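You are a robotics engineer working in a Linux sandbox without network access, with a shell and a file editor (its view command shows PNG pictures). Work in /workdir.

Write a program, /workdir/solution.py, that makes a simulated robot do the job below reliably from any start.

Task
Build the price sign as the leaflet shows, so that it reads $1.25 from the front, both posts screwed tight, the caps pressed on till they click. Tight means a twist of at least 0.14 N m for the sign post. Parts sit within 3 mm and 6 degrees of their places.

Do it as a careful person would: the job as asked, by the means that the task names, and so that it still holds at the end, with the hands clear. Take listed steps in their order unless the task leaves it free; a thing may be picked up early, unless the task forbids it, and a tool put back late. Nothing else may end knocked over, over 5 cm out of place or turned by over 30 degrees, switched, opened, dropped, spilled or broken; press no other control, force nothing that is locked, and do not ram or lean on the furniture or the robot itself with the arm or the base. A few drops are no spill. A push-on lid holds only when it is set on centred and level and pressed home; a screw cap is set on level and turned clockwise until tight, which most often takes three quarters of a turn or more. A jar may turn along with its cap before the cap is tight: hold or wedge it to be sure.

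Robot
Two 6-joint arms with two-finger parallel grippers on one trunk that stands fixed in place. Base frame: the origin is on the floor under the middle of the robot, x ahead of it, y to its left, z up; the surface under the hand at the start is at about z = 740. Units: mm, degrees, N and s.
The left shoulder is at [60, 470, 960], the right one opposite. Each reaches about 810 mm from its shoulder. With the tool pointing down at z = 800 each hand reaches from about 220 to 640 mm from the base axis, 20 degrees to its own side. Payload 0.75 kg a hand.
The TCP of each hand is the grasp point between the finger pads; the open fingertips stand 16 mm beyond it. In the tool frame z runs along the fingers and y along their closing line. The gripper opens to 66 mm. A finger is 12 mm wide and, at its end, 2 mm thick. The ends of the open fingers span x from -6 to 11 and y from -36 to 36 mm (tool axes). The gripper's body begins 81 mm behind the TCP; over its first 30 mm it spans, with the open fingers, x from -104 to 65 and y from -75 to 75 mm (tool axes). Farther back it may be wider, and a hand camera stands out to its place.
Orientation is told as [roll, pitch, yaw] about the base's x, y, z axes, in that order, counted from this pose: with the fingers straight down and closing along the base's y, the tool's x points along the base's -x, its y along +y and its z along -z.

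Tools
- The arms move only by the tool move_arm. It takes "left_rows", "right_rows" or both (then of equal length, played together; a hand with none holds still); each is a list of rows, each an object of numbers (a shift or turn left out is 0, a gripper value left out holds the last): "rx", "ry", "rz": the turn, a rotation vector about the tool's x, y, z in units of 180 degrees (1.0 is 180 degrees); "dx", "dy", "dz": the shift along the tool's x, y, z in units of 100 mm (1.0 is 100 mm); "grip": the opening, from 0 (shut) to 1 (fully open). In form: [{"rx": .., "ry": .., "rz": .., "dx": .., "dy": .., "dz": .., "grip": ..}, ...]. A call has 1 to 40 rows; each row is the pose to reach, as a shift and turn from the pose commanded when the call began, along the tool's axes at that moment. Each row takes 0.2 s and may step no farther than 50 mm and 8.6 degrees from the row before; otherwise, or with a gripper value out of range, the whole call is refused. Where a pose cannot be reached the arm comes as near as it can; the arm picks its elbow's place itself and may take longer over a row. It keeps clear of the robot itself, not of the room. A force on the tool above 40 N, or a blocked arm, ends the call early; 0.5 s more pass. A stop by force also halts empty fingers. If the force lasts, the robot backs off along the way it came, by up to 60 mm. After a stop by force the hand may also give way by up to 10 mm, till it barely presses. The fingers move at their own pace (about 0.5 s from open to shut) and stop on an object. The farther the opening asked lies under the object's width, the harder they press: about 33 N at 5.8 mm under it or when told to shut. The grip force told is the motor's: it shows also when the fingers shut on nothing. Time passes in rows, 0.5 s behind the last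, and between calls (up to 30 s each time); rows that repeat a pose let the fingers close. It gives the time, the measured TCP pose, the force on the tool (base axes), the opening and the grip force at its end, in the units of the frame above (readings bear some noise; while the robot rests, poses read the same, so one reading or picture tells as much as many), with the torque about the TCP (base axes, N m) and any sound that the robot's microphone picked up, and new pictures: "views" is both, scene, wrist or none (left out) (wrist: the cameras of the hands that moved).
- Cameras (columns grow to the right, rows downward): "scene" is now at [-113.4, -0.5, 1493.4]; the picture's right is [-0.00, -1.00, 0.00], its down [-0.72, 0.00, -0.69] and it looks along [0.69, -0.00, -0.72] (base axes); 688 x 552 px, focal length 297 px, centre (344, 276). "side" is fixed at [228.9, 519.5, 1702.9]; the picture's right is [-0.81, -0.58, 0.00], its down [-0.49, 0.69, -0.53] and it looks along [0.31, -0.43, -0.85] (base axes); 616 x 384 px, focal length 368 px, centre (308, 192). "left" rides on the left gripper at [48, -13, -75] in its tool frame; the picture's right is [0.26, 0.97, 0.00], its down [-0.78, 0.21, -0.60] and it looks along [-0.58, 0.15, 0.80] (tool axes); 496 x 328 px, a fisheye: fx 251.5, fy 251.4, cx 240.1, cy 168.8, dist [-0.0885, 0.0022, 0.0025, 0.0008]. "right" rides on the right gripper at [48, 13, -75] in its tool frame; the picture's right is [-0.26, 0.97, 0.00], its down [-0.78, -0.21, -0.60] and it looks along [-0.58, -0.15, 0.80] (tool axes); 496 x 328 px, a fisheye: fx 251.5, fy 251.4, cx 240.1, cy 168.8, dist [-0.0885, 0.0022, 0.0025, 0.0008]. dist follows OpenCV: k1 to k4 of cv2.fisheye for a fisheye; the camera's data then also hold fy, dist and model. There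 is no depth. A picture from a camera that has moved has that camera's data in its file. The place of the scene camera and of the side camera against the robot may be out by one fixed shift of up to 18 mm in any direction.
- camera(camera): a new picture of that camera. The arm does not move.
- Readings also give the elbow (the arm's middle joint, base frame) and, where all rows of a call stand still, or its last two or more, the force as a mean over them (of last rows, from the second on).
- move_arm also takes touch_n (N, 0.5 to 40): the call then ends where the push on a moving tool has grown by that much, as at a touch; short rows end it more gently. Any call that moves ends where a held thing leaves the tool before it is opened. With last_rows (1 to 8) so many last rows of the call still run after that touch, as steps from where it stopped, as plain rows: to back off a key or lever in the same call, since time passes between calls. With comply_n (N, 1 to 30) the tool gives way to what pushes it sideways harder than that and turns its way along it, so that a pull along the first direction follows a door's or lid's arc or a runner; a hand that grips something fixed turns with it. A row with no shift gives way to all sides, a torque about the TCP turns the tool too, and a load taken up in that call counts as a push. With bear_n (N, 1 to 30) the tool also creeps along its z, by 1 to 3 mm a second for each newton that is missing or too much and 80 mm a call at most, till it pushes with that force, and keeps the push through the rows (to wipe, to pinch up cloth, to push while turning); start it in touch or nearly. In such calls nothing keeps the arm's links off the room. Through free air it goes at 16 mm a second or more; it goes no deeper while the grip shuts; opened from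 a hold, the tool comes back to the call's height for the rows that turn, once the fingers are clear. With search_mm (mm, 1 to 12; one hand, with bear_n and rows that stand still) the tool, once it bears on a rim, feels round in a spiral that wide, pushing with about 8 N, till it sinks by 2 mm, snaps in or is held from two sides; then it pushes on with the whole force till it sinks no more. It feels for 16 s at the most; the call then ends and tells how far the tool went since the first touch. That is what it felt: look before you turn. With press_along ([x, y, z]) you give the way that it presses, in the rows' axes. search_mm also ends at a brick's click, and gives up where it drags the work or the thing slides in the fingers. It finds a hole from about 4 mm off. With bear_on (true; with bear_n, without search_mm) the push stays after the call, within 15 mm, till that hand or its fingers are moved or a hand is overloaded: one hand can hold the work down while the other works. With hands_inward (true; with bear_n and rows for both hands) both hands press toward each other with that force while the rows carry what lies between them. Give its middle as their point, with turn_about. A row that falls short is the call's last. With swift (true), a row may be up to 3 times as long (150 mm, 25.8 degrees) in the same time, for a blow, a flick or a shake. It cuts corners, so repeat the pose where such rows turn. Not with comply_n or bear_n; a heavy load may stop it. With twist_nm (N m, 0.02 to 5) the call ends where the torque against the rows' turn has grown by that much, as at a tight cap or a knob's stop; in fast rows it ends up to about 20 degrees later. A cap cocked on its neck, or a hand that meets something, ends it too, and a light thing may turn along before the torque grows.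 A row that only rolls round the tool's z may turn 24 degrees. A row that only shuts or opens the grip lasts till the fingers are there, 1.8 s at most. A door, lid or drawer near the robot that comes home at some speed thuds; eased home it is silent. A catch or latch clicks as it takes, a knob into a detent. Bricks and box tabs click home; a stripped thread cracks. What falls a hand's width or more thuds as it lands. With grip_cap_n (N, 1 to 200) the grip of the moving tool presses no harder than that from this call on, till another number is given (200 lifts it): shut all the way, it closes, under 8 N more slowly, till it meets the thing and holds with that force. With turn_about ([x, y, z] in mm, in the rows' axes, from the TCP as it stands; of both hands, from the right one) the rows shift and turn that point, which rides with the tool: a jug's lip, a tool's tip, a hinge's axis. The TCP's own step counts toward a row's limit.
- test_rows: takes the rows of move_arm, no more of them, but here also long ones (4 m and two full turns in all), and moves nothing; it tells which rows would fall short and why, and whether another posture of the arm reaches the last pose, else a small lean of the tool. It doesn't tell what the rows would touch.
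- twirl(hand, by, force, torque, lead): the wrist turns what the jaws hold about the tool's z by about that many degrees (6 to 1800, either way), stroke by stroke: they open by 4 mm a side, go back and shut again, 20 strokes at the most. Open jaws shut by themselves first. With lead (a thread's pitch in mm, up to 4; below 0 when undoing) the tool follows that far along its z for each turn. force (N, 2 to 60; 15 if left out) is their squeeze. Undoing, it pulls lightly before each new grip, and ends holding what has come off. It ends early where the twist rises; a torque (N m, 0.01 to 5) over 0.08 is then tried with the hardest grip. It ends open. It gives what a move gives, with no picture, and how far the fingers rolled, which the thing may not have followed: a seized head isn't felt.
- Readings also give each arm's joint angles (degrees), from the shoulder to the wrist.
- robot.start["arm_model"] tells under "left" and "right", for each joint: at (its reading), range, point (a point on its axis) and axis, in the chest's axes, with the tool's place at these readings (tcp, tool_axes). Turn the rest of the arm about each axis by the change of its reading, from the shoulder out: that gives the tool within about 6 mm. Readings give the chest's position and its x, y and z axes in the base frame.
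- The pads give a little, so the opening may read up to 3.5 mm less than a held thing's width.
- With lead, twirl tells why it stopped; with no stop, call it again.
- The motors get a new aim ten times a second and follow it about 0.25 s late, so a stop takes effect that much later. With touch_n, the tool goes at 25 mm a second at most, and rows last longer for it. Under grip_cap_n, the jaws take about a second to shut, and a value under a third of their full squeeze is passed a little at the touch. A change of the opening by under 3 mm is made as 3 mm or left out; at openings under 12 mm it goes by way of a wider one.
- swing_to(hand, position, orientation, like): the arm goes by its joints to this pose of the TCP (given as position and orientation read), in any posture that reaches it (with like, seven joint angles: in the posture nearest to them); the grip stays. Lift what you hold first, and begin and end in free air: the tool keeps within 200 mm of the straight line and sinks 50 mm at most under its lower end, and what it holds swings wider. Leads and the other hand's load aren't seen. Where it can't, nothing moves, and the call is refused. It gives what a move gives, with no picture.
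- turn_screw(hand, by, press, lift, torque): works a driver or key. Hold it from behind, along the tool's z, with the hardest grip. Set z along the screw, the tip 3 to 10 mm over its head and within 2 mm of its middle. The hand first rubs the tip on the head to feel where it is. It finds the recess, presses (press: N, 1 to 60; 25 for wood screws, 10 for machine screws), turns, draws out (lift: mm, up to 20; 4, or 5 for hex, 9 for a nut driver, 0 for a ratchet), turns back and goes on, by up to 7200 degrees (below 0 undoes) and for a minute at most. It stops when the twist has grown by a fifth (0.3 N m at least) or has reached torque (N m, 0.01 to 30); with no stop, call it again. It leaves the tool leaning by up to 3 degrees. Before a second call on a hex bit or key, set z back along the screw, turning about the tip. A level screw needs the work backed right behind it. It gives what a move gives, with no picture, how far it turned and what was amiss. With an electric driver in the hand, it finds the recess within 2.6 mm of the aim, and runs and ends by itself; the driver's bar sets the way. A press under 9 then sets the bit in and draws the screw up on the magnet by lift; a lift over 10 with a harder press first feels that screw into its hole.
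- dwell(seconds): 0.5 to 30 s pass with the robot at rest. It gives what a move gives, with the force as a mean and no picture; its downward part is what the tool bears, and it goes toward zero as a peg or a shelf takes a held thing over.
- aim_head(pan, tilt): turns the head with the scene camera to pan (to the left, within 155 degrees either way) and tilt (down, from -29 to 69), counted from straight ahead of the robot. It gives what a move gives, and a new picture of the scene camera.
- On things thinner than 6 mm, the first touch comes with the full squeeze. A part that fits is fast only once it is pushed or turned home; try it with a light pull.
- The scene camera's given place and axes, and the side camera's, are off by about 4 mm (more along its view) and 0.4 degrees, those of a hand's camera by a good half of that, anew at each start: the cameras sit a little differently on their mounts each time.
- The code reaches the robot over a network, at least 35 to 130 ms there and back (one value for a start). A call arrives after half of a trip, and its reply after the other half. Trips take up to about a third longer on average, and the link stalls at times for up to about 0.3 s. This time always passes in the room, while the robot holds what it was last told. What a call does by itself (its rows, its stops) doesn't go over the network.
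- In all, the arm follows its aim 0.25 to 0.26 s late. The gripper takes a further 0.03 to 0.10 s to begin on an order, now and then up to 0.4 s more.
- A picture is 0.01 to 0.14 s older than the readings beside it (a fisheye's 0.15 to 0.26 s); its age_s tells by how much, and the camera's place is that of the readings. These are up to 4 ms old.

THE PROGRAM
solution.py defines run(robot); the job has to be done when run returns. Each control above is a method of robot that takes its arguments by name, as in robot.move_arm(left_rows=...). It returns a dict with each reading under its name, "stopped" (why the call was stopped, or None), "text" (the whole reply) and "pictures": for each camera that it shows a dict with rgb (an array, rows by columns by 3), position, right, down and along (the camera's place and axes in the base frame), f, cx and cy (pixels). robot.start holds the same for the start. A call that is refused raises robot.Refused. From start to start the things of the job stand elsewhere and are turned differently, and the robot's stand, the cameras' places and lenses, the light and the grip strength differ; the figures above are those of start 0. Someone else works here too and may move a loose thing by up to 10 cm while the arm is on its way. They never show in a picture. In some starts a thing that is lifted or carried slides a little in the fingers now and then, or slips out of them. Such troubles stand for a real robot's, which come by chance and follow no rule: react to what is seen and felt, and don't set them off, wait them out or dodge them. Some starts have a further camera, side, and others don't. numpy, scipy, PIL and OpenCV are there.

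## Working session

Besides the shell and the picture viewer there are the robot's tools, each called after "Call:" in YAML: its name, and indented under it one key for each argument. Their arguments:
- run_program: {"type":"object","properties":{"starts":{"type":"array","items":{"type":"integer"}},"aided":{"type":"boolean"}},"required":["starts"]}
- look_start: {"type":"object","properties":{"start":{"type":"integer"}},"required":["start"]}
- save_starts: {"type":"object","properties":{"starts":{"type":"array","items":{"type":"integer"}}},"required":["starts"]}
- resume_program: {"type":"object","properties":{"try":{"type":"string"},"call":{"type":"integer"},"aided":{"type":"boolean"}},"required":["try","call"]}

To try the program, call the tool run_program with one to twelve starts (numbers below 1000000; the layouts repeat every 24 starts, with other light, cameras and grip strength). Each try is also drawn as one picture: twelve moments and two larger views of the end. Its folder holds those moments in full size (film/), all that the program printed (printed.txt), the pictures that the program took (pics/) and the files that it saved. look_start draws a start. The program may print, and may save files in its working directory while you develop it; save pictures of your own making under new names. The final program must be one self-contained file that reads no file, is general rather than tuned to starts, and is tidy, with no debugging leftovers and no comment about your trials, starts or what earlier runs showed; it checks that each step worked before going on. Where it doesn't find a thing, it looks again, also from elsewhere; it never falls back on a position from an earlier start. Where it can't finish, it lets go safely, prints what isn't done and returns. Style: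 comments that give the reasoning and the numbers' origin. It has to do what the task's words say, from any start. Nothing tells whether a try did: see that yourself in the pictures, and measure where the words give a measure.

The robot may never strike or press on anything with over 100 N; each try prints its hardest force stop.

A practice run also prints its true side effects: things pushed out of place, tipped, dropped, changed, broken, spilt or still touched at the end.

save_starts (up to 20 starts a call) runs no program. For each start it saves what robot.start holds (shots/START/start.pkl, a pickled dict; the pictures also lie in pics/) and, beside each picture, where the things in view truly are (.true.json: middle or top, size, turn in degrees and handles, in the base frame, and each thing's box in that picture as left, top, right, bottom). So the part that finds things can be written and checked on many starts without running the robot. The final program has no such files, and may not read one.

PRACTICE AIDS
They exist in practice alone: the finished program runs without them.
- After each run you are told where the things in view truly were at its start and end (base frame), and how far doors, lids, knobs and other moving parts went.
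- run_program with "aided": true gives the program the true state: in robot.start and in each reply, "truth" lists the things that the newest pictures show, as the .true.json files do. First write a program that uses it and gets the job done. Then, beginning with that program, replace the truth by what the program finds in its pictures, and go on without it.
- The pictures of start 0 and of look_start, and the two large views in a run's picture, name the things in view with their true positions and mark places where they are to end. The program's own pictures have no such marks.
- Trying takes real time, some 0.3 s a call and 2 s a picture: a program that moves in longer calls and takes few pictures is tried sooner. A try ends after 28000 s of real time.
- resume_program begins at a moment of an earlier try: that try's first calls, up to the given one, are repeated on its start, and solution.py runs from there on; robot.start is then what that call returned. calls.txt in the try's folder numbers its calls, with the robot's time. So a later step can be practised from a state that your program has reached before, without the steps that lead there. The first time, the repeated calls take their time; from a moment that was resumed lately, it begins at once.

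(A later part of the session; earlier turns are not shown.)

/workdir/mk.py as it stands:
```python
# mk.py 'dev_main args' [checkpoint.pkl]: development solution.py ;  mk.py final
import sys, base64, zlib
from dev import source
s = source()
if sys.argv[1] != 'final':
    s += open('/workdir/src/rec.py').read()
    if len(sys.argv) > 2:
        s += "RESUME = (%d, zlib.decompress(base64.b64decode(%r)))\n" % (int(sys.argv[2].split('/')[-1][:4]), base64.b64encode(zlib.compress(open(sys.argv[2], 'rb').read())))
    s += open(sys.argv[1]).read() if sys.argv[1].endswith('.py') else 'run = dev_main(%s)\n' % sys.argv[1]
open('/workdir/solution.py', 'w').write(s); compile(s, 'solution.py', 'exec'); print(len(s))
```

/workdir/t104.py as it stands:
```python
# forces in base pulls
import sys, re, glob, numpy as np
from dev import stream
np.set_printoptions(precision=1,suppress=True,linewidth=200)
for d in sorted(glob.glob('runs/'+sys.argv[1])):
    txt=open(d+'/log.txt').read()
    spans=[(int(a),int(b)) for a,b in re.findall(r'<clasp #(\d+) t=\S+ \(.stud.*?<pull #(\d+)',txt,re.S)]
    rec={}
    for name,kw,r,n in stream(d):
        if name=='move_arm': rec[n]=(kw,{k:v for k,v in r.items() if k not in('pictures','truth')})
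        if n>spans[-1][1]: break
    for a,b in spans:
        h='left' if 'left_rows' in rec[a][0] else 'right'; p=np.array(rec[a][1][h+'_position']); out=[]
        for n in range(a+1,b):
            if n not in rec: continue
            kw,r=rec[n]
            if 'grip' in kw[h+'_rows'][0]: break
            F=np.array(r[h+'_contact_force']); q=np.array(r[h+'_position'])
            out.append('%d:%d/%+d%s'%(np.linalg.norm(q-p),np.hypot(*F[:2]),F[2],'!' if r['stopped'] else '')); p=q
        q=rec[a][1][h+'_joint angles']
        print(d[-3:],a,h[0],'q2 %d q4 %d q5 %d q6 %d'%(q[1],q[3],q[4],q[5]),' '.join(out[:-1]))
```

Call:
run_program:
  starts: [212,213,214,215,216,217,218,219,220,221,222,223]
  aided: true

```text
start 212: the program ran to its end; ended at 632 s after 285 calls; force stops 0; side effects: none; picture: runs/031_start212/film.png
truly, at the start (base frame, mm): sign base middle [407.0, 86.0, 755.0], turned 29.0 degrees; tile rail middle [357.0, -244.0, 750.0], turned 53.0 degrees; five tile middle [588.0, -162.0, 780.0], turned -90.0 degrees; dollar tile middle [588.0, -266.0, 780.0], turned -90.0 degrees; point tile middle [588.0, -318.0, 780.0], turned -90.0 degrees; two tile middle [653.0, -188.0, 812.0], turned -90.0 degrees; one tile middle [653.0, -292.0, 812.0], turned -90.0 degrees; grooved rail middle [504.0, -179.0, 751.0], turned -82.0 degrees; red header card middle [660.0, 320.0, 786.0], turned -90.0 degrees; white foot card middle [616.0, 320.0, 767.0], turned -90.0 degrees; sign post middle [511.0, 228.0, 813.0], turned 103.0 degrees; sign post middle [409.0, 233.0, 813.0], turned 74.0 degrees; post cap middle [427.0, 284.0, 751.0], turned 107.0 degrees; post cap middle [496.0, 302.0, 751.0], turned 127.0 degrees; divider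 middle [513.0, -635.0, 773.0], turned 0.0 degrees; divider middle [513.0, -595.0, 773.0], turned 0.0 degrees
truly, at the end (base frame, mm): sign base middle [346.0, 112.0, 755.0], turned -18.0 degrees; tile rail middle [357.0, -244.0, 750.0], turned 53.0 degrees; five tile middle [588.0, -162.0, 780.0], turned -90.0 degrees; dollar tile middle [588.0, -266.0, 780.0], turned -90.0 degrees; point tile middle [588.0, -318.0, 780.0], turned -90.0 degrees; two tile middle [653.0, -188.0, 812.0], turned -90.0 degrees; one tile middle [653.0, -292.0, 812.0], turned -90.0 degrees; grooved rail middle [504.0, -179.0, 751.0], turned -82.0 degrees; red header card middle [660.0, 320.0, 786.0], turned -90.0 degrees; white foot card middle [616.0, 320.0, 767.0], turned -90.0 degrees; sign post middle [455.0, 85.0, 829.0], turned -105.0 degrees; sign post middle [242.0, 154.0, 829.0], turned -87.0 degrees; post cap middle [432.0, 292.0, 751.0], turned 102.0 degrees; post cap middle [496.0, 302.0, 751.0], turned 127.0 degrees; divider middle [513.0, -515.0, 773.0], turned 0.0 degrees; divider middle [513.0, -555.0, 773.0], turned 0.0 degrees
t=631.5 screwing on the right post: the post has slipped out

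start 213: the program ran to its end; ended at 569 s after 294 calls; force stops 0; side effects: none; picture: runs/031_start213/film.png
truly, at the start (base frame, mm): sign base middle [460.0, 68.0, 755.0], turned -128.0 degrees; tile rail middle [466.0, -277.0, 750.0], turned -94.0 degrees; five tile middle [588.0, -162.0, 780.0], turned -90.0 degrees; dollar tile middle [588.0, -266.0, 780.0], turned -90.0 degrees; point tile middle [588.0, -318.0, 780.0], turned -90.0 degrees; two tile middle [653.0, -188.0, 812.0], turned -90.0 degrees; one tile middle [653.0, -292.0, 812.0], turned -90.0 degrees; grooved rail middle [534.0, -256.0, 751.0], turned -94.0 degrees; red header card middle [660.0, 320.0, 786.0], turned -90.0 degrees; white foot card middle [616.0, 320.0, 767.0], turned -90.0 degrees; sign post middle [444.0, 263.0, 813.0], turned 87.0 degrees; sign post middle [512.0, 345.0, 813.0], turned 72.0 degrees; post cap middle [336.0, 231.0, 751.0], turned 86.0 degrees; post cap middle [392.0, 514.0, 751.0], turned 115.0 degrees; divider middle [513.0, -635.0, 773.0], turned 0.0 degrees; divider middle [513.0, -595.0, 773.0], turned 0.0 degrees
truly, at the end (base frame, mm): sign base middle [351.0, 125.0, 755.0], turned -24.0 degrees; tile rail middle [466.0, -277.0, 750.0], turned -94.0 degrees; five tile middle [588.0, -162.0, 780.0], turned -90.0 degrees; dollar tile middle [588.0, -266.0, 780.0], turned -90.0 degrees; point tile middle [588.0, -318.0, 780.0], turned -90.0 degrees; two tile middle [653.0, -188.0, 812.0], turned -90.0 degrees; one tile middle [653.0, -292.0, 812.0], turned -90.0 degrees; grooved rail middle [534.0, -256.0, 751.0], turned -94.0 degrees; red header card middle [660.0, 320.0, 786.0], turned -90.0 degrees; white foot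 card middle [616.0, 320.0, 767.0], turned -90.0 degrees; sign post middle [456.0, 87.0, 829.0], turned -144.0 degrees; sign post middle [251.0, 177.0, 829.0], turned 73.0 degrees; post cap middle [336.0, 231.0, 751.0], turned 86.0 degrees; post cap middle [392.0, 514.0, 751.0], turned 115.0 degrees; divider middle [513.0, -515.0, 773.0], turned 0.0 degrees; divider middle [513.0, -555.0, 773.0], turned 0.0 degrees
t=568.9 screwing on the left post: the post has slipped out

start 214: the program ran to its end; ended at 621 s after 327 calls; force stops 0; side effects: none; picture: runs/031_start214/film.png
truly, at the start (base frame, mm): sign base middle [467.0, 43.0, 755.0], turned 18.0 degrees; tile rail middle [369.0, -224.0, 750.0], turned 98.0 degrees; five tile middle [588.0, -162.0, 780.0], turned -90.0 degrees; dollar tile middle [588.0, -266.0, 780.0], turned -90.0 degrees; point tile middle [588.0, -318.0, 780.0], turned -90.0 degrees; two tile middle [653.0, -188.0, 812.0], turned -90.0 degrees; one tile middle [653.0, -292.0, 812.0], turned -90.0 degrees; grooved rail middle [484.0, -284.0, 751.0], turned 99.0 degrees; red header card middle [660.0, 320.0, 786.0], turned -90.0 degrees; white foot card middle [616.0, 320.0, 767.0], turned -90.0 degrees; sign post middle [583.0, 227.0, 813.0], turned 51.0 degrees; sign post middle [406.0, 259.0, 813.0], turned 97.0 degrees; post cap middle [571.0, 373.0, 751.0], turned 104.0 degrees; post cap middle [455.0, 431.0, 751.0], turned 56.0 degrees; divider middle [513.0, -635.0, 773.0], turned 0.0 degrees; divider middle [513.0, -595.0, 773.0], turned 0.0 degrees
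truly, at the end (base frame, mm): sign base middle [346.0, 112.0, 755.0], turned -25.0 degrees; tile rail middle [369.0, -224.0, 750.0], turned 98.0 degrees; five tile middle [588.0, -162.0, 780.0], turned -90.0 degrees; dollar tile middle [588.0, -266.0, 780.0], turned -90.0 degrees; point tile middle [588.0, -318.0, 780.0], turned -90.0 degrees; two tile middle [653.0, -188.0, 812.0], turned -90.0 degrees; one tile middle [653.0, -292.0, 812.0], turned -90.0 degrees; grooved rail middle [484.0, -284.0, 751.0], turned 99.0 degrees; red header card middle [660.0, 320.0, 786.0], turned -90.0 degrees; white foot card middle [616.0, 320.0, 767.0], turned -90.0 degrees; sign post middle [450.0, 71.0, 829.0], turned 111.0 degrees; sign post middle [247.0, 167.0, 829.0], turned -115.0 degrees; post cap middle [571.0, 373.0, 751.0], turned 104.0 degrees; post cap middle [455.0, 431.0, 751.0], turned 56.0 degrees; divider middle [513.0, -515.0, 773.0], turned 0.0 degrees; divider middle [513.0, -555.0, 773.0], turned 0.0 degrees
t=621.0 screwing on the right post: the post has slipped out

start 215: the program ran to its end; ended at 1002 s after 276 calls; force stops 0; side effects: none; picture: runs/031_start215/film.png
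truly, at the start (base frame, mm): sign base middle [379.0, 70.0, 755.0], turned -51.0 degrees; tile rail middle [684.0, -351.0, 750.0], turned 7.0 degrees; five tile middle [588.0, -112.0, 780.0], turned -90.0 degrees; dollar tile middle [588.0, -216.0, 780.0], turned -90.0 degrees; point tile middle [588.0, -268.0, 780.0], turned -90.0 degrees; two tile middle [653.0, -138.0, 812.0], turned -90.0 degrees; one tile middle [653.0, -242.0, 812.0], turned -90.0 degrees; grooved rail middle [539.0, -145.0, 751.0], turned 85.0 degrees; red header card middle [660.0, 370.0, 786.0], turned -90.0 degrees; white foot card middle [616.0, 370.0, 767.0], turned -90.0 degrees; sign post middle [483.0, 288.0, 813.0], turned 113.0 degrees; sign post middle [352.0, 301.0, 813.0], turned 59.0 degrees; post cap middle [449.0, 453.0, 751.0], turned 33.0 degrees; post cap middle [577.0, 503.0, 751.0], turned -69.0 degrees; divider middle [513.0, -585.0, 773.0], turned 0.0 degrees; divider middle [513.0, -545.0, 773.0], turned 0.0 degrees
truly, at the end (base frame, mm): sign base middle [329.0, 100.0, 755.0], turned -45.0 degrees; tile rail middle [684.0, -351.0, 750.0], turned 7.0 degrees; five tile middle [588.0, -112.0, 780.0], turned -90.0 degrees; dollar tile middle [588.0, -216.0, 780.0], turned -90.0 degrees; point tile middle [588.0, -268.0, 780.0], turned -90.0 degrees; two tile middle [653.0, -138.0, 812.0], turned -90.0 degrees; one tile middle [653.0, -242.0, 812.0], turned -90.0 degrees; grooved rail middle [539.0, -145.0, 751.0], turned 85.0 degrees; red header card middle [660.0, 370.0, 786.0], turned -90.0 degrees; white foot card middle [616.0, 370.0, 767.0], turned -90.0 degrees; sign post middle [483.0, 288.0, 813.0], turned 113.0 degrees; sign post middle [350.0,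 195.0, 759.0], turned 134.0 degrees; post cap middle [449.0, 453.0, 751.0], turned 33.0 degrees; post cap middle [577.0, 503.0, 751.0], turned -69.0 degrees; divider middle [513.0, -465.0, 773.0], turned 0.0 degrees; divider middle [513.0, -505.0, 773.0], turned 0.0 degrees
t=1001.6 screwing on the right post: the post has slipped out; screwing on the right post: something is no longer where it was; screwing on the right post: something is no longer where it was; screwing on the right post: something is no longer where it was; screwing on the right post: something is no longer where it was; EXC TimeUp()

start 216: the program ran to its end; ended at 1001 s after 334 calls; force stops 0; side effects: none; picture: runs/031_start216/film.png
truly, at the start (base frame, mm): sign base middle [586.0, 107.0, 755.0], turned -66.0 degrees; tile rail middle [343.0, 66.0, 750.0], turned 88.0 degrees; five tile middle [588.0, -112.0, 780.0], turned -90.0 degrees; dollar tile middle [588.0, -216.0, 780.0], turned -90.0 degrees; point tile middle [588.0, -268.0, 780.0], turned -90.0 degrees; two tile middle [653.0, -138.0, 812.0], turned -90.0 degrees; one tile middle [653.0, -242.0, 812.0], turned -90.0 degrees; grooved rail middle [499.0, -236.0, 751.0], turned -95.0 degrees; red header card middle [660.0, 370.0, 786.0], turned -90.0 degrees; white foot card middle [616.0, 370.0, 767.0], turned -90.0 degrees; sign post middle [408.0, 303.0, 813.0], turned 87.0 degrees; sign post middle [424.0, 236.0, 813.0], turned 82.0 degrees; post cap middle [432.0, 460.0, 751.0], turned 56.0 degrees; post cap middle [532.0, 443.0, 751.0], turned -45.0 degrees; divider middle [513.0, -585.0, 773.0], turned 0.0 degrees; divider middle [513.0, -545.0, 773.0], turned 0.0 degrees
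truly, at the end (base frame, mm): sign base middle [355.0, 126.0, 755.0], turned -23.0 degrees; tile rail middle [319.0, -38.0, 750.0], turned 135.0 degrees; five tile middle [588.0, -112.0, 780.0], turned -90.0 degrees; dollar tile middle [588.0, -216.0, 780.0], turned -90.0 degrees; point tile middle [588.0, -268.0, 780.0], turned -90.0 degrees; two tile middle [653.0, -138.0, 812.0], turned -90.0 degrees; one tile middle [653.0, -242.0, 812.0], turned -90.0 degrees; grooved rail middle [499.0, -236.0, 751.0], turned -95.0 degrees; red header card middle [660.0, 370.0, 786.0], turned -90.0 degrees; white foot card middle [616.0, 370.0, 767.0], turned -90.0 degrees; sign post middle [408.0, 303.0, 813.0], turned 87.0 degrees; sign post middle [452.0, 181.0, 757.0], turned 13.0 degrees; post cap middle [432.0, 460.0, 751.0], turned 56.0 degrees; post cap middle [532.0, 443.0, 751.0], turned -45.0 degrees; divider middle [513.0, -465.0, 773.0], turned 0.0 degrees; divider middle [513.0, -505.0, 773.0], turned 0.0 degrees
t=1000.9 screwing on the right post: the post has slipped out; screwing on the right post: something is no longer where it was; screwing on the right post: something is no longer where it was; screwing on the right post: something is no longer where it was; screwing on the right post: something is no longer where it was; EXC TimeUp()

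start 217: the program ran to its end; ended at 645 s after 355 calls; force stops 0; side effects: none; picture: runs/031_start217/film.png
truly, at the start (base frame, mm): sign base middle [616.0, 59.0, 755.0], turned -105.0 degrees; tile rail middle [317.0, -144.0, 750.0], turned 94.0 degrees; five tile middle [588.0, -162.0, 780.0], turned -90.0 degrees; dollar tile middle [588.0, -266.0, 780.0], turned -90.0 degrees; point tile middle [588.0, -318.0, 780.0], turned -90.0 degrees; two tile middle [653.0, -188.0, 812.0], turned -90.0 degrees; one tile middle [653.0, -292.0, 812.0], turned -90.0 degrees; grooved rail middle [432.0, -286.0, 751.0], turned -101.0 degrees; red header card middle [660.0, 320.0, 786.0], turned -90.0 degrees; white foot card middle [616.0, 320.0, 767.0], turned -90.0 degrees; sign post middle [493.0, 161.0, 813.0], turned 108.0 degrees; sign post middle [374.0, 307.0, 813.0], turned 69.0 degrees; post cap middle [406.0, 364.0, 751.0], turned 60.0 degrees; post cap middle [468.0, 394.0, 751.0], turned 18.0 degrees; divider middle [513.0, -635.0, 773.0], turned 0.0 degrees; divider middle [513.0, -595.0, 773.0], turned 0.0 degrees
truly, at the end (base frame, mm): sign base middle [355.0, 141.0, 755.0], turned -30.0 degrees; tile rail middle [317.0, -144.0, 750.0], turned 94.0 degrees; five tile middle [588.0, -162.0, 780.0], turned -90.0 degrees; dollar tile middle [588.0, -266.0, 780.0], turned -90.0 degrees; point tile middle [588.0, -318.0, 780.0], turned -90.0 degrees; two tile middle [653.0, -188.0, 812.0], turned -90.0 degrees; one tile middle [653.0, -292.0, 812.0], turned -90.0 degrees; grooved rail middle [432.0, -286.0, 751.0], turned -101.0 degrees; red header card middle [660.0, 320.0, 786.0], turned -90.0 degrees; white foot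 card middle [616.0, 320.0, 767.0], turned -90.0 degrees; sign post middle [456.0, 92.0, 829.0], turned -98.0 degrees; sign post middle [261.0, 202.0, 829.0], turned -67.0 degrees; post cap middle [406.0, 364.0, 751.0], turned 60.0 degrees; post cap middle [468.0, 394.0, 751.0], turned 18.0 degrees; divider middle [513.0, -515.0, 773.0], turned 0.0 degrees; divider middle [513.0, -555.0, 773.0], turned 0.0 degrees
t=645.4 screwing on the right post: the post has slipped out

start 218: the program ran to its end; ended at 707 s after 370 calls; force stops 0; side effects: none; picture: runs/031_start218/film.png
truly, at the start (base frame, mm): sign base middle [494.0, 33.0, 755.0], turned 108.0 degrees; tile rail middle [512.0, -294.0, 750.0], turned 79.0 degrees; five tile middle [588.0, -162.0, 780.0], turned -90.0 degrees; dollar tile middle [588.0, -266.0, 780.0], turned -90.0 degrees; point tile middle [588.0, -318.0, 780.0], turned -90.0 degrees; two tile middle [653.0, -188.0, 812.0], turned -90.0 degrees; one tile middle [653.0, -292.0, 812.0], turned -90.0 degrees; grooved rail middle [320.0, -207.0, 751.0], turned -64.0 degrees; red header card middle [660.0, 320.0, 786.0], turned -90.0 degrees; white foot card middle [616.0, 320.0, 767.0], turned -90.0 degrees; sign post middle [379.0, 220.0, 813.0], turned 115.0 degrees; sign post middle [520.0, 215.0, 813.0], turned 78.0 degrees; post cap middle [509.0, 312.0, 751.0], turned -102.0 degrees; post cap middle [499.0, 412.0, 751.0], turned 70.0 degrees; divider middle [513.0, -635.0, 773.0], turned 0.0 degrees; divider middle [513.0, -595.0, 773.0], turned 0.0 degrees
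truly, at the end (base frame, mm): sign base middle [348.0, 124.0, 755.0], turned -19.0 degrees; tile rail middle [512.0, -294.0, 750.0], turned 79.0 degrees; five tile middle [588.0, -162.0, 780.0], turned -90.0 degrees; dollar tile middle [588.0, -266.0, 780.0], turned -90.0 degrees; point tile middle [588.0, -318.0, 780.0], turned -90.0 degrees; two tile middle [653.0, -188.0, 812.0], turned -90.0 degrees; one tile middle [653.0, -292.0, 812.0], turned -90.0 degrees; grooved rail middle [320.0, -207.0, 751.0], turned -64.0 degrees; red header card middle [660.0, 320.0, 786.0], turned -90.0 degrees; white foot card middle [616.0, 320.0, 767.0], turned -90.0 degrees; sign post middle [456.0, 94.0, 829.0], turned -58.0 degrees; sign post middle [245.0, 168.0, 829.0], turned -145.0 degrees; post cap middle [509.0, 312.0, 751.0], turned -102.0 degrees; post cap middle [499.0, 412.0, 751.0], turned 70.0 degrees; divider middle [513.0, -515.0, 773.0], turned 0.0 degrees; divider middle [513.0, -555.0, 773.0], turned 0.0 degrees
t=706.7 screwing on the right post: the post has slipped out

start 219: the program ran to its end; ended at 487 s after 267 calls; force stops 0; side effects: none; picture: runs/031_start219/film.png
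truly, at the start (base frame, mm): sign base middle [571.0, 64.0, 755.0], turned 73.0 degrees; tile rail middle [338.0, -89.0, 750.0], turned 103.0 degrees; five tile middle [588.0, -162.0, 780.0], turned -90.0 degrees; dollar tile middle [588.0, -266.0, 780.0], turned -90.0 degrees; point tile middle [588.0, -318.0, 780.0], turned -90.0 degrees; two tile middle [653.0, -188.0, 812.0], turned -90.0 degrees; one tile middle [653.0, -292.0, 812.0], turned -90.0 degrees; grooved rail middle [435.0, -165.0, 751.0], turned -88.0 degrees; red header card middle [660.0, 320.0, 786.0], turned -90.0 degrees; white foot card middle [616.0, 320.0, 767.0], turned -90.0 degrees; sign post middle [580.0, 288.0, 813.0], turned 58.0 degrees; sign post middle [577.0, 350.0, 813.0], turned 68.0 degrees; post cap middle [466.0, 349.0, 751.0], turned -140.0 degrees; post cap middle [542.0, 495.0, 751.0], turned 93.0 degrees; three tile middle [588.0, -214.0, 780.0], turned -90.0 degrees; seven tile middle [653.0, -240.0, 812.0], turned -90.0 degrees
truly, at the end (base frame, mm): sign base middle [346.0, 115.0, 755.0], turned -26.0 degrees; tile rail middle [338.0, -89.0, 750.0], turned 103.0 degrees; five tile middle [588.0, -162.0, 780.0], turned -90.0 degrees; dollar tile middle [588.0, -266.0, 780.0], turned -90.0 degrees; point tile middle [588.0, -318.0, 780.0], turned -90.0 degrees; two tile middle [653.0, -188.0, 812.0], turned -90.0 degrees; one tile middle [653.0, -292.0, 812.0], turned -90.0 degrees; grooved rail middle [435.0, -165.0, 751.0], turned -88.0 degrees; red header card middle [660.0, 320.0, 786.0], turned -90.0 degrees; white foot card middle [616.0, 320.0, 767.0], turned -90.0 degrees; sign post middle [450.0, 73.0, 829.0], turned 60.0 degrees; sign post middle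 [249.0, 171.0, 829.0], turned 180.0 degrees; post cap middle [466.0, 349.0, 751.0], turned -140.0 degrees; post cap middle [542.0, 495.0, 751.0], turned 93.0 degrees; divider middle [513.0, -515.0, 773.0], turned 0.0 degrees; divider middle [513.0, -555.0, 773.0], turned 0.0 degrees
t=486.9

start 220: the program ran to its end; ended at 743 s after 410 calls; force stops 0; side effects: none; picture: runs/031_start220/film.png
truly, at the start (base frame, mm): sign base middle [579.0, 113.0, 755.0], turned -13.0 degrees; tile rail middle [381.0, 118.0, 750.0], turned 97.0 degrees; five tile middle [588.0, -162.0, 780.0], turned -90.0 degrees; dollar tile middle [588.0, -266.0, 780.0], turned -90.0 degrees; point tile middle [588.0, -318.0, 780.0], turned -90.0 degrees; two tile middle [653.0, -188.0, 812.0], turned -90.0 degrees; one tile middle [653.0, -292.0, 812.0], turned -90.0 degrees; grooved rail middle [367.0, -316.0, 751.0], turned -122.0 degrees; red header card middle [660.0, 320.0, 786.0], turned -90.0 degrees; white foot card middle [616.0, 320.0, 767.0], turned -90.0 degrees; sign post middle [521.0, 245.0, 813.0], turned 110.0 degrees; sign post middle [468.0, 251.0, 813.0], turned 111.0 degrees; post cap middle [526.0, 291.0, 751.0], turned 115.0 degrees; post cap middle [519.0, 351.0, 751.0], turned 98.0 degrees; divider middle [513.0, -635.0, 773.0], turned 0.0 degrees; slotted shelf base middle [565.0, -810.0, 748.0], turned -90.0 degrees
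truly, at the end (base frame, mm): sign base middle [343.0, 107.0, 755.0], turned -34.0 degrees; tile rail middle [301.0, -27.0, 750.0], turned 119.0 degrees; five tile middle [588.0, -162.0, 780.0], turned -90.0 degrees; dollar tile middle [588.0, -266.0, 780.0], turned -90.0 degrees; point tile middle [588.0, -318.0, 780.0], turned -90.0 degrees; two tile middle [653.0, -188.0, 812.0], turned -90.0 degrees; one tile middle [653.0, -292.0, 812.0], turned -90.0 degrees; grooved rail middle [367.0, -316.0, 751.0], turned -122.0 degrees; red header card middle [660.0, 320.0, 786.0], turned -90.0 degrees; white foot card middle [616.0, 320.0, 767.0], turned -90.0 degrees; sign post middle [253.0, 175.0, 829.0], turned 136.0 degrees; sign post middle [440.0, 51.0, 829.0], turned -7.0 degrees; post cap middle [550.0, 360.0, 751.0], turned 160.0 degrees; post cap middle [516.0, 356.0, 751.0], turned 110.0 degrees; divider middle [513.0, -515.0, 773.0], turned 0.0 degrees; divider middle [513.0, -555.0, 773.0], turned 0.0 degrees
t=742.8 bringing the base within reach: the base is not where it was; screwing on the left post: the post has slipped out

start 221: the program ran to its end; ended at 518 s after 279 calls; force stops 0; side effects: none; picture: runs/031_start221/film.png
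truly, at the start (base frame, mm): sign base middle [355.0, 120.0, 755.0], turned 75.0 degrees; tile rail middle [473.0, -227.0, 750.0], turned -96.0 degrees; five tile middle [588.0, -162.0, 780.0], turned -90.0 degrees; dollar tile middle [588.0, -266.0, 780.0], turned -90.0 degrees; point tile middle [588.0, -318.0, 780.0], turned -90.0 degrees; two tile middle [653.0, -188.0, 812.0], turned -90.0 degrees; one tile middle [653.0, -292.0, 812.0], turned -90.0 degrees; grooved rail middle [355.0, -162.0, 751.0], turned -58.0 degrees; red header card middle [660.0, 320.0, 786.0], turned -90.0 degrees; white foot card middle [616.0, 320.0, 767.0], turned -90.0 degrees; sign post middle [508.0, 223.0, 813.0], turned 93.0 degrees; sign post middle [382.0, 321.0, 813.0], turned 122.0 degrees; post cap middle [449.0, 377.0, 751.0], turned -173.0 degrees; post cap middle [558.0, 440.0, 751.0], turned 121.0 degrees; three tile middle [588.0, -214.0, 780.0], turned -90.0 degrees; price sign leaflet middle [829.0, 123.0, 873.0], turned -82.0 degrees
truly, at the end (base frame, mm): sign base middle [358.0, 140.0, 755.0], turned -22.0 degrees; tile rail middle [473.0, -227.0, 750.0], turned -96.0 degrees; five tile middle [588.0, -162.0, 780.0], turned -90.0 degrees; dollar tile middle [588.0, -266.0, 780.0], turned -90.0 degrees; point tile middle [588.0, -318.0, 780.0], turned -90.0 degrees; two tile middle [653.0, -188.0, 812.0], turned -90.0 degrees; one tile middle [653.0, -292.0, 812.0], turned -90.0 degrees; grooved rail middle [355.0, -162.0, 751.0], turned -58.0 degrees; red header card middle [660.0, 320.0, 786.0], turned -90.0 degrees; white foot card middle [616.0, 320.0, 767.0], turned -90.0 degrees; sign post middle [464.0, 105.0, 829.0], turned -108.0 degrees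; sign post middle [257.0, 189.0, 829.0], turned 79.0 degrees; post cap middle [449.0, 377.0, 751.0], turned -173.0 degrees; post cap middle [558.0, 440.0, 751.0], turned 121.0 degrees; divider middle [513.0, -515.0, 773.0], turned 0.0 degrees; divider middle [513.0, -555.0, 773.0], turned 0.0 degrees
t=518.3 screwing on the left post: the post has slipped out

start 222: the program ran to its end; ended at 576 s after 302 calls; force stops 0; side effects: none; picture: runs/031_start222/film.png
truly, at the start (base frame, mm): sign base middle [402.0, 177.0, 755.0], turned -27.0 degrees; tile rail middle [374.0, -11.0, 750.0], turned -9.0 degrees; five tile middle [588.0, -62.0, 780.0], turned -90.0 degrees; dollar tile middle [588.0, -166.0, 780.0], turned -90.0 degrees; point tile middle [588.0, -218.0, 780.0], turned -90.0 degrees; two tile middle [653.0, -88.0, 812.0], turned -90.0 degrees; one tile middle [653.0, -192.0, 812.0], turned -90.0 degrees; grooved rail middle [636.0, 136.0, 751.0], turned -88.0 degrees; red header card middle [660.0, 420.0, 786.0], turned -90.0 degrees; white foot card middle [616.0, 420.0, 767.0], turned -90.0 degrees; sign post middle [558.0, 341.0, 813.0], turned 103.0 degrees; sign post middle [460.0, 410.0, 813.0], turned 124.0 degrees; post cap middle [360.0, 371.0, 751.0], turned 77.0 degrees; post cap middle [482.0, 539.0, 751.0], turned 49.0 degrees; divider middle [513.0, -535.0, 773.0], turned 0.0 degrees; divider middle [513.0, -495.0, 773.0], turned 0.0 degrees
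truly, at the end (base frame, mm): sign base middle [350.0, 119.0, 755.0], turned -23.0 degrees; tile rail middle [374.0, -11.0, 750.0], turned -9.0 degrees; five tile middle [588.0, -62.0, 780.0], turned -90.0 degrees; dollar tile middle [588.0, -166.0, 780.0], turned -90.0 degrees; point tile middle [588.0, -218.0, 780.0], turned -90.0 degrees; two tile middle [653.0, -88.0, 812.0], turned -90.0 degrees; one tile middle [653.0, -192.0, 812.0], turned -90.0 degrees; grooved rail middle [636.0, 136.0, 751.0], turned -88.0 degrees; red header card middle [660.0, 420.0, 786.0], turned -90.0 degrees; white foot card middle [616.0, 420.0, 767.0], turned -90.0 degrees; sign post middle [250.0, 170.0, 829.0], turned -70.0 degrees; sign post middle [456.0, 81.0, 829.0], turned -103.0 degrees; post cap middle [360.0, 371.0, 751.0], turned 77.0 degrees; post cap middle [482.0, 539.0, 751.0], turned 49.0 degrees; divider middle [513.0, -415.0, 773.0], turned 0.0 degrees; divider middle [513.0, -455.0, 773.0], turned 0.0 degrees
t=576.0 screwing on the right post: the post has slipped out

start 223: the program ran to its end; ended at 790 s after 349 calls; force stops 0; side effects: none; picture: runs/031_start223/film.png
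truly, at the start (base frame, mm): sign base middle [482.0, 86.0, 755.0], turned 41.0 degrees; tile rail middle [495.0, -221.0, 750.0], turned -73.0 degrees; five tile middle [588.0, -162.0, 780.0], turned -90.0 degrees; dollar tile middle [588.0, -266.0, 780.0], turned -90.0 degrees; point tile middle [588.0, -318.0, 780.0], turned -90.0 degrees; two tile middle [653.0, -188.0, 812.0], turned -90.0 degrees; one tile middle [653.0, -292.0, 812.0], turned -90.0 degrees; grooved rail middle [352.0, -173.0, 751.0], turned 110.0 degrees; red header card middle [660.0, 320.0, 786.0], turned -90.0 degrees; white foot card middle [616.0, 320.0, 767.0], turned -90.0 degrees; sign post middle [555.0, 256.0, 813.0], turned 82.0 degrees; sign post middle [491.0, 286.0, 813.0], turned 61.0 degrees; post cap middle [552.0, 401.0, 751.0], turned -69.0 degrees; post cap middle [530.0, 462.0, 751.0], turned 153.0 degrees
truly, at the end (base frame, mm): sign base middle [336.0, 122.0, 755.0], turned -22.0 degrees; tile rail middle [495.0, -221.0, 750.0], turned -73.0 degrees; five tile middle [588.0, -162.0, 780.0], turned -90.0 degrees; dollar tile middle [588.0, -266.0, 780.0], turned -90.0 degrees; point tile middle [588.0, -318.0, 780.0], turned -90.0 degrees; two tile middle [653.0, -188.0, 812.0], turned -90.0 degrees; one tile middle [653.0, -292.0, 812.0], turned -90.0 degrees; grooved rail middle [352.0, -173.0, 751.0], turned 110.0 degrees; red header card middle [660.0, 320.0, 786.0], turned -90.0 degrees; white foot card middle [616.0, 320.0, 767.0], turned -90.0 degrees; sign post middle [442.0, 87.0, 829.0], turned -93.0 degrees; sign post middle [235.0, 170.0, 829.0], turned 82.0 degrees; post cap middle [552.0, 401.0, 751.0], turned -69.0 degrees; post cap middle [530.0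, 462.0, 751.0], turned 153.0 degrees; divider middle [513.0, -515.0, 773.0], turned 0.0 degrees; divider middle [513.0, -555.0, 773.0], turned 0.0 degrees
t=790.1 screwing on the right post: the post has slipped out
```

```bash
cd /workdir && cp bak/final025.py solution.py && grep -H -E '^!!|^FAILED|^== finish' runs/031_*/log.txt | sed 's/runs.031_start//; s/.log.txt//; s/screwing on the//' | cut -c1-170; python t104.py '031_*' | cut -c1-150
```

```text
212:!! #84 t=201.4  right post: the post has slipped out @ mount_post bring bring check_seat check_hold
212:== finish #282 t=621.9
213:!! #188 t=380.2  left post: the post has slipped out @ mount_post bring bring check_seat check_hold
213:== finish #292 t=560.1
214:!! #97 t=196.4  right post: the post has slipped out @ mount_post bring bring check_seat check_hold
214:== finish #324 t=611.0
215:!! #59 t=143.1  right post: the post has slipped out @ mount_post bring bring check_seat check_hold
215:!! #105 t=347.3  right post: something is no longer where it was @ mount_post place_base
215:!! #150 t=522.7  right post: something is no longer where it was @ mount_post place_base
215:!! #194 t=681.3  right post: something is no longer where it was @ mount_post place_base
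215:!! #239 t=844.5  right post: something is no longer where it was @ mount_post place_base
216:!! #125 t=256.9  right post: the post has slipped out @ mount_post bring bring check_seat check_hold
216:!! #171 t=439.4  right post: something is no longer where it was @ mount_post place_base
216:!! #216 t=589.3  right post: something is no longer where it was @ mount_post place_base
216:!! #261 t=734.3  right post: something is no longer where it was @ mount_post place_base
216:!! #306 t=885.9  right post: something is no longer where it was @ mount_post place_base
217:!! #137 t=252.1  right post: the post has slipped out @ mount_post bring bring check_seat check_hold
217:== finish #352 t=634.6
218:!! #120 t=243.9  right post: the post has slipped out @ mount_post bring bring check_seat check_hold
218:== finish #367 t=697.1
219:== finish #264 t=476.4
220:!! #60 t=98.9 bringing the base within reach: the base is not where it was @ <lambda> place_base pull confirm
220:!! #267 t=448.4  left post: the post has slipped out @ mount_post bring bring check_seat check_hold
220:== finish #407 t=733.2
221:!! #175 t=341.1  left post: the post has slipped out @ mount_post bring bring check_seat check_hold
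221:== finish #276 t=508.5
222:!! #85 t=179.0  right post: the post has slipped out @ mount_post bring bring check_seat check_hold
222:== finish #299 t=565.0
223:!! #88 t=199.3  right post: the post has slipped out @ mount_post bring bring check_seat check_hold
223:== finish #347 t=782.2
212 35 l q2 43 q4 79 q5 1 q6 60 25:20/-8 9:19/-8 24:20/-6 25:17/-8 5:16/-7 21:16/-9 22:15/-9 2:6/-11
212 57 l q2 48 q4 84 q5 -57 q6 62 25:10/-5 22:15/-2 20:14/-1 11:7/-13
213 38 l q2 60 q4 46 q5 -2 q6 74 23:24/+0 22:22/+1 24:21/+0 24:19/+0 27:17/+0 26:17/+0 24:17/+0 13:18/+0 18:17/+0 28:11/-2 23:13/+0 20:20/+9
213 66 l q2 58 q4 56 q5 -25 q6 35 15:23/-6 9:24/-5 23:20/+0 29:22/-2 23:21/-2 22:19/+0 23:19/-1 11:21/+0 5:21/+7 19:13/-1 32:10/-3 29:20/+0 7:23/+0 1:
214 29 l q2 52 q4 61 q5 -1 q6 66 28:23/+0 24:21/+0 24:21/+0 22:18/-2 26:20/-2 22:18/-1 22:19/+0 0:12/-5
214 52 l q2 55 q4 55 q5 -1 q6 70 21:13/-3 14:15/-11 9:11/-8 10:16/-6
214 70 l q2 55 q4 55 q5 -1 q6 70 11:28/-3 1:20/-2
215 29 l q2 29 q4 108 q5 0 q6 43 11:19/-5 8:19/-7 20:17/-4 22:17/+0 0:12/+9
216 55 l q2 54 q4 57 q5 -1 q6 69 22:19/-5 21:20/-5 24:17/-6 24:17/-6 32:6/-9
216 75 l q2 45 q4 75 q5 -1 q6 60 24:21/-7 21:20/-5 23:20/+0 24:18/+0 25:7/+1!
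216 96 l q2 32 q4 100 q5 -1 q6 47 26:19/+0 21:18/-1 21:17/-1 26:16/+0 4:10/+2
217 55 l q2 57 q4 59 q5 4 q6 29 11:22/+0 7:22/+0 24:19/+0 0:10/+5
217 77 l q2 63 q4 42 q5 15 q6 62 27:22/+0 21:21/+0 21:18/+0 26:20/+0 0:9/+7
217 98 l q2 52 q4 61 q5 0 q6 67 12:22/-8 25:17/-6 23:22/-9 20:20/-10 22:19/-8 21:18/-10 21:16/-3 23:16/-4 28:13/-3 18:15/-4 22:17/-1 22:18/+0 3:12/+4
218 38 r q2 58 q4 51 q5 19 q6 61 11:22/-3 22:20/+0 22:19/+0 23:18/+0 22:16/+0 19:14/+0 22:14/+0 28:13/+0 28:11/-2 21:11/+7 7:23/+14 18:11/+4
218 66 l q2 42 q4 84 q5 -24 q6 55 27:15/+0 23:17/+0 22:20/+0 23:21/+0 24:25/+0 0:23/-2
218 86 l q2 61 q4 43 q5 0 q6 74 28:24/-6 23:22/-8 23:21/-8 22:19/-10 23:17/-10 22:17/-11 24:18/-3 24:17/-3 22:17/-5 3:17/-4
219 33 l q2 62 q4 54 q5 55 q6 32 10:19/-2 20:18/+0 23:18/+0 24:19/+0 22:19/+0 8:19/+0 23:18/+0 8:18/+0 22:18/+0 24:18/+0 21:17/+0 23:17/+1 21:16/+0 9:
219 64 l q2 55 q4 55 q5 1 q6 68 5:14/+3 22:18/+2 71:8/-8 7:19/+0 10:14/-13 33:7/-7 17:13/+3
220 49 l q2 45 q4 74 q5 4 q6 57 26:23/-7 23:21/-1 25:20/+0 49:0/+0!
220 91 l q2 58 q4 51 q5 9 q6 49 19:27/-3 19:24/+0 23:7/+0!
220 109 l q2 51 q4 64 q5 9 q6 41 18:25/-6 21:23/-4 17:2/+0!
220 129 l q2 62 q4 41 q5 4 q6 75 23:8/-11 23:24/-6 21:26/-6 30:19/-12 21:7/+4
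220 152 l q2 22 q4 120 q5 4 q6 35 3:16/+5 17:4/-7
221 32 l q2 33 q4 108 q5 -46 q6 53 31:14/-5 19:16/-6 22:16/-3 24:13/-5 18:15/-3 25:15/-5 22:16/-5 23:15/-5 27:15/-5 22:19/-6 24:23/-6 1:13/-12
221 61 l q2 56 q4 53 q5 -2 q6 70 30:23/-6 21:24/-6 24:22/-1 26:22/-1 24:21/-2 23:20/-1 23:19/+0 23:18/-2 23:17/-1 1:17/-3
222 35 l q2 21 q4 122 q5 1 q6 36 32:6/-8 11:8/-6 32:7/-8 0:8/-13
222 55 l q2 55 q4 56 q5 1 q6 68 15:9/-1 46:18/-11 10:14/-6 3:12/-1 5:9/-7
223 31 l q2 56 q4 53 q5 0 q6 70 21:23/-5 25:22/+0 27:20/+0 26:19/-1 26:19/-3 22:17/-3 23:19/-2 9:19/-3 25:14/-4 3:13/-6 21:14/-6 2:6/-9
223 58 l q2 44 q4 76 q5 0 q6 58 27:12/+0 15:16/+0 13:20/+0 18:22/+0 27:5/-9
```

```bash
cd /workdir && cp -r src bak/src031 && python mk.py final && python dead.py; wc -l solution.py src/*.py; cp solution.py bak/final032.py
```

```text
145657
def run
long lines 0 125
  2820 solution.py
   172 src/a_geom.py
   176 src/b_shapes.py
   193 src/c_view.py
    59 src/d_hand.py
    95 src/e_parts.py
    77 src/explib.py
   149 src/f_belief.py
   236 src/g_arm.py
   234 src/h_room.py
   374 src/i_finding.py
   329 src/j_handling.py
   225 src/k_site.py
   204 src/l_fitting.py
   275 src/m_build.py
    99 src/n_job.py
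   144 src/rec.py
  5861 total
```

```bash
cd /workdir && head -60 solution.py
```

```text
"""Builds the price sign so that it reads $1.25.

The arms are soft and lie millimetres from where they read, while the slots and bores have less than one
millimetre of play. So nothing is done by the readings alone: the parts' edges are fitted to the hand cameras'
pictures, one filter turns these fits into the true places of parts and hands, and each part is steered into its
seat while both cameras watch. The base is first slid to where both arms reach it; then the leaflet's steps
follow in their order, each checked by a look, the grip's width, the twist or the click, and tried again if it failed.
"""
import collections
import functools
import itertools

import cv2
import numpy as np
from scipy.spatial import ConvexHull, cKDTree
from scipy.spatial.transform import Rotation

# ---------------------------------------------------------------------------
# Poses and the arms' kinematics. Lengths are mm, angles degrees, poses 4 x 4.
# ---------------------------------------------------------------------------

HANDS = ("left", "right")
OTHER = {"left": "right", "right": "left"}
TABLE = 740.0
DOWN = np.diag([-1.0, 1.0, -1.0])  # the tool's axes at orientation [0, 0, 0]
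UP = np.array([0.0, 0.0, 1.0])

# Link lengths: robot.start["arm_model"] turned back to zero readings.
SHOULDER = {"left": np.array([60.0, 470.0, 960.0]), "right": np.array([60.0, -470.0, 960.0])}
ROLL_SIGN = {"left": -1.0, "right": 1.0}
UPPER_ARM = np.array([59.6, 0.0, 300.0])
FOREARM = 300.0
WRIST_TO_TCP = 199.8


def rot_x(a):
    c, s = np.cos(np.radians(a)), np.sin(np.radians(a))
    return np.array([[1, 0, 0], [0, c, -s], [0, s, c]])


def rot_y(a):
    c, s = np.cos(np.radians(a)), np.sin(np.radians(a))
    return np.array([[c, 0, s], [0, 1, 0], [-s, 0, c]])


def rot_z(a):
    c, s = np.cos(np.radians(a)), np.sin(np.radians(a))
    return np.array([[c, -s, 0], [s, c, 0], [0, 0, 1]])


def turn(vector):
    return cv2.Rodrigues(np.radians(np.asarray(vector, float)))[0]


def turn_of(R):
    skew = np.array([R[2, 1] - R[1, 2], R[0, 2] - R[2, 0], R[1, 0] - R[0, 1]]) / 2
    sine, cosine = np.linalg.norm(skew), (np.trace(R) - 1) / 2
    if cosine < -0.9:
        return Rotation.from_matrix(R).as_rotvec(degrees=True)
    return np.degrees(skew * (np.arctan2(sine, cosine) / sine if sine > 1e-9 else 1.0))
```

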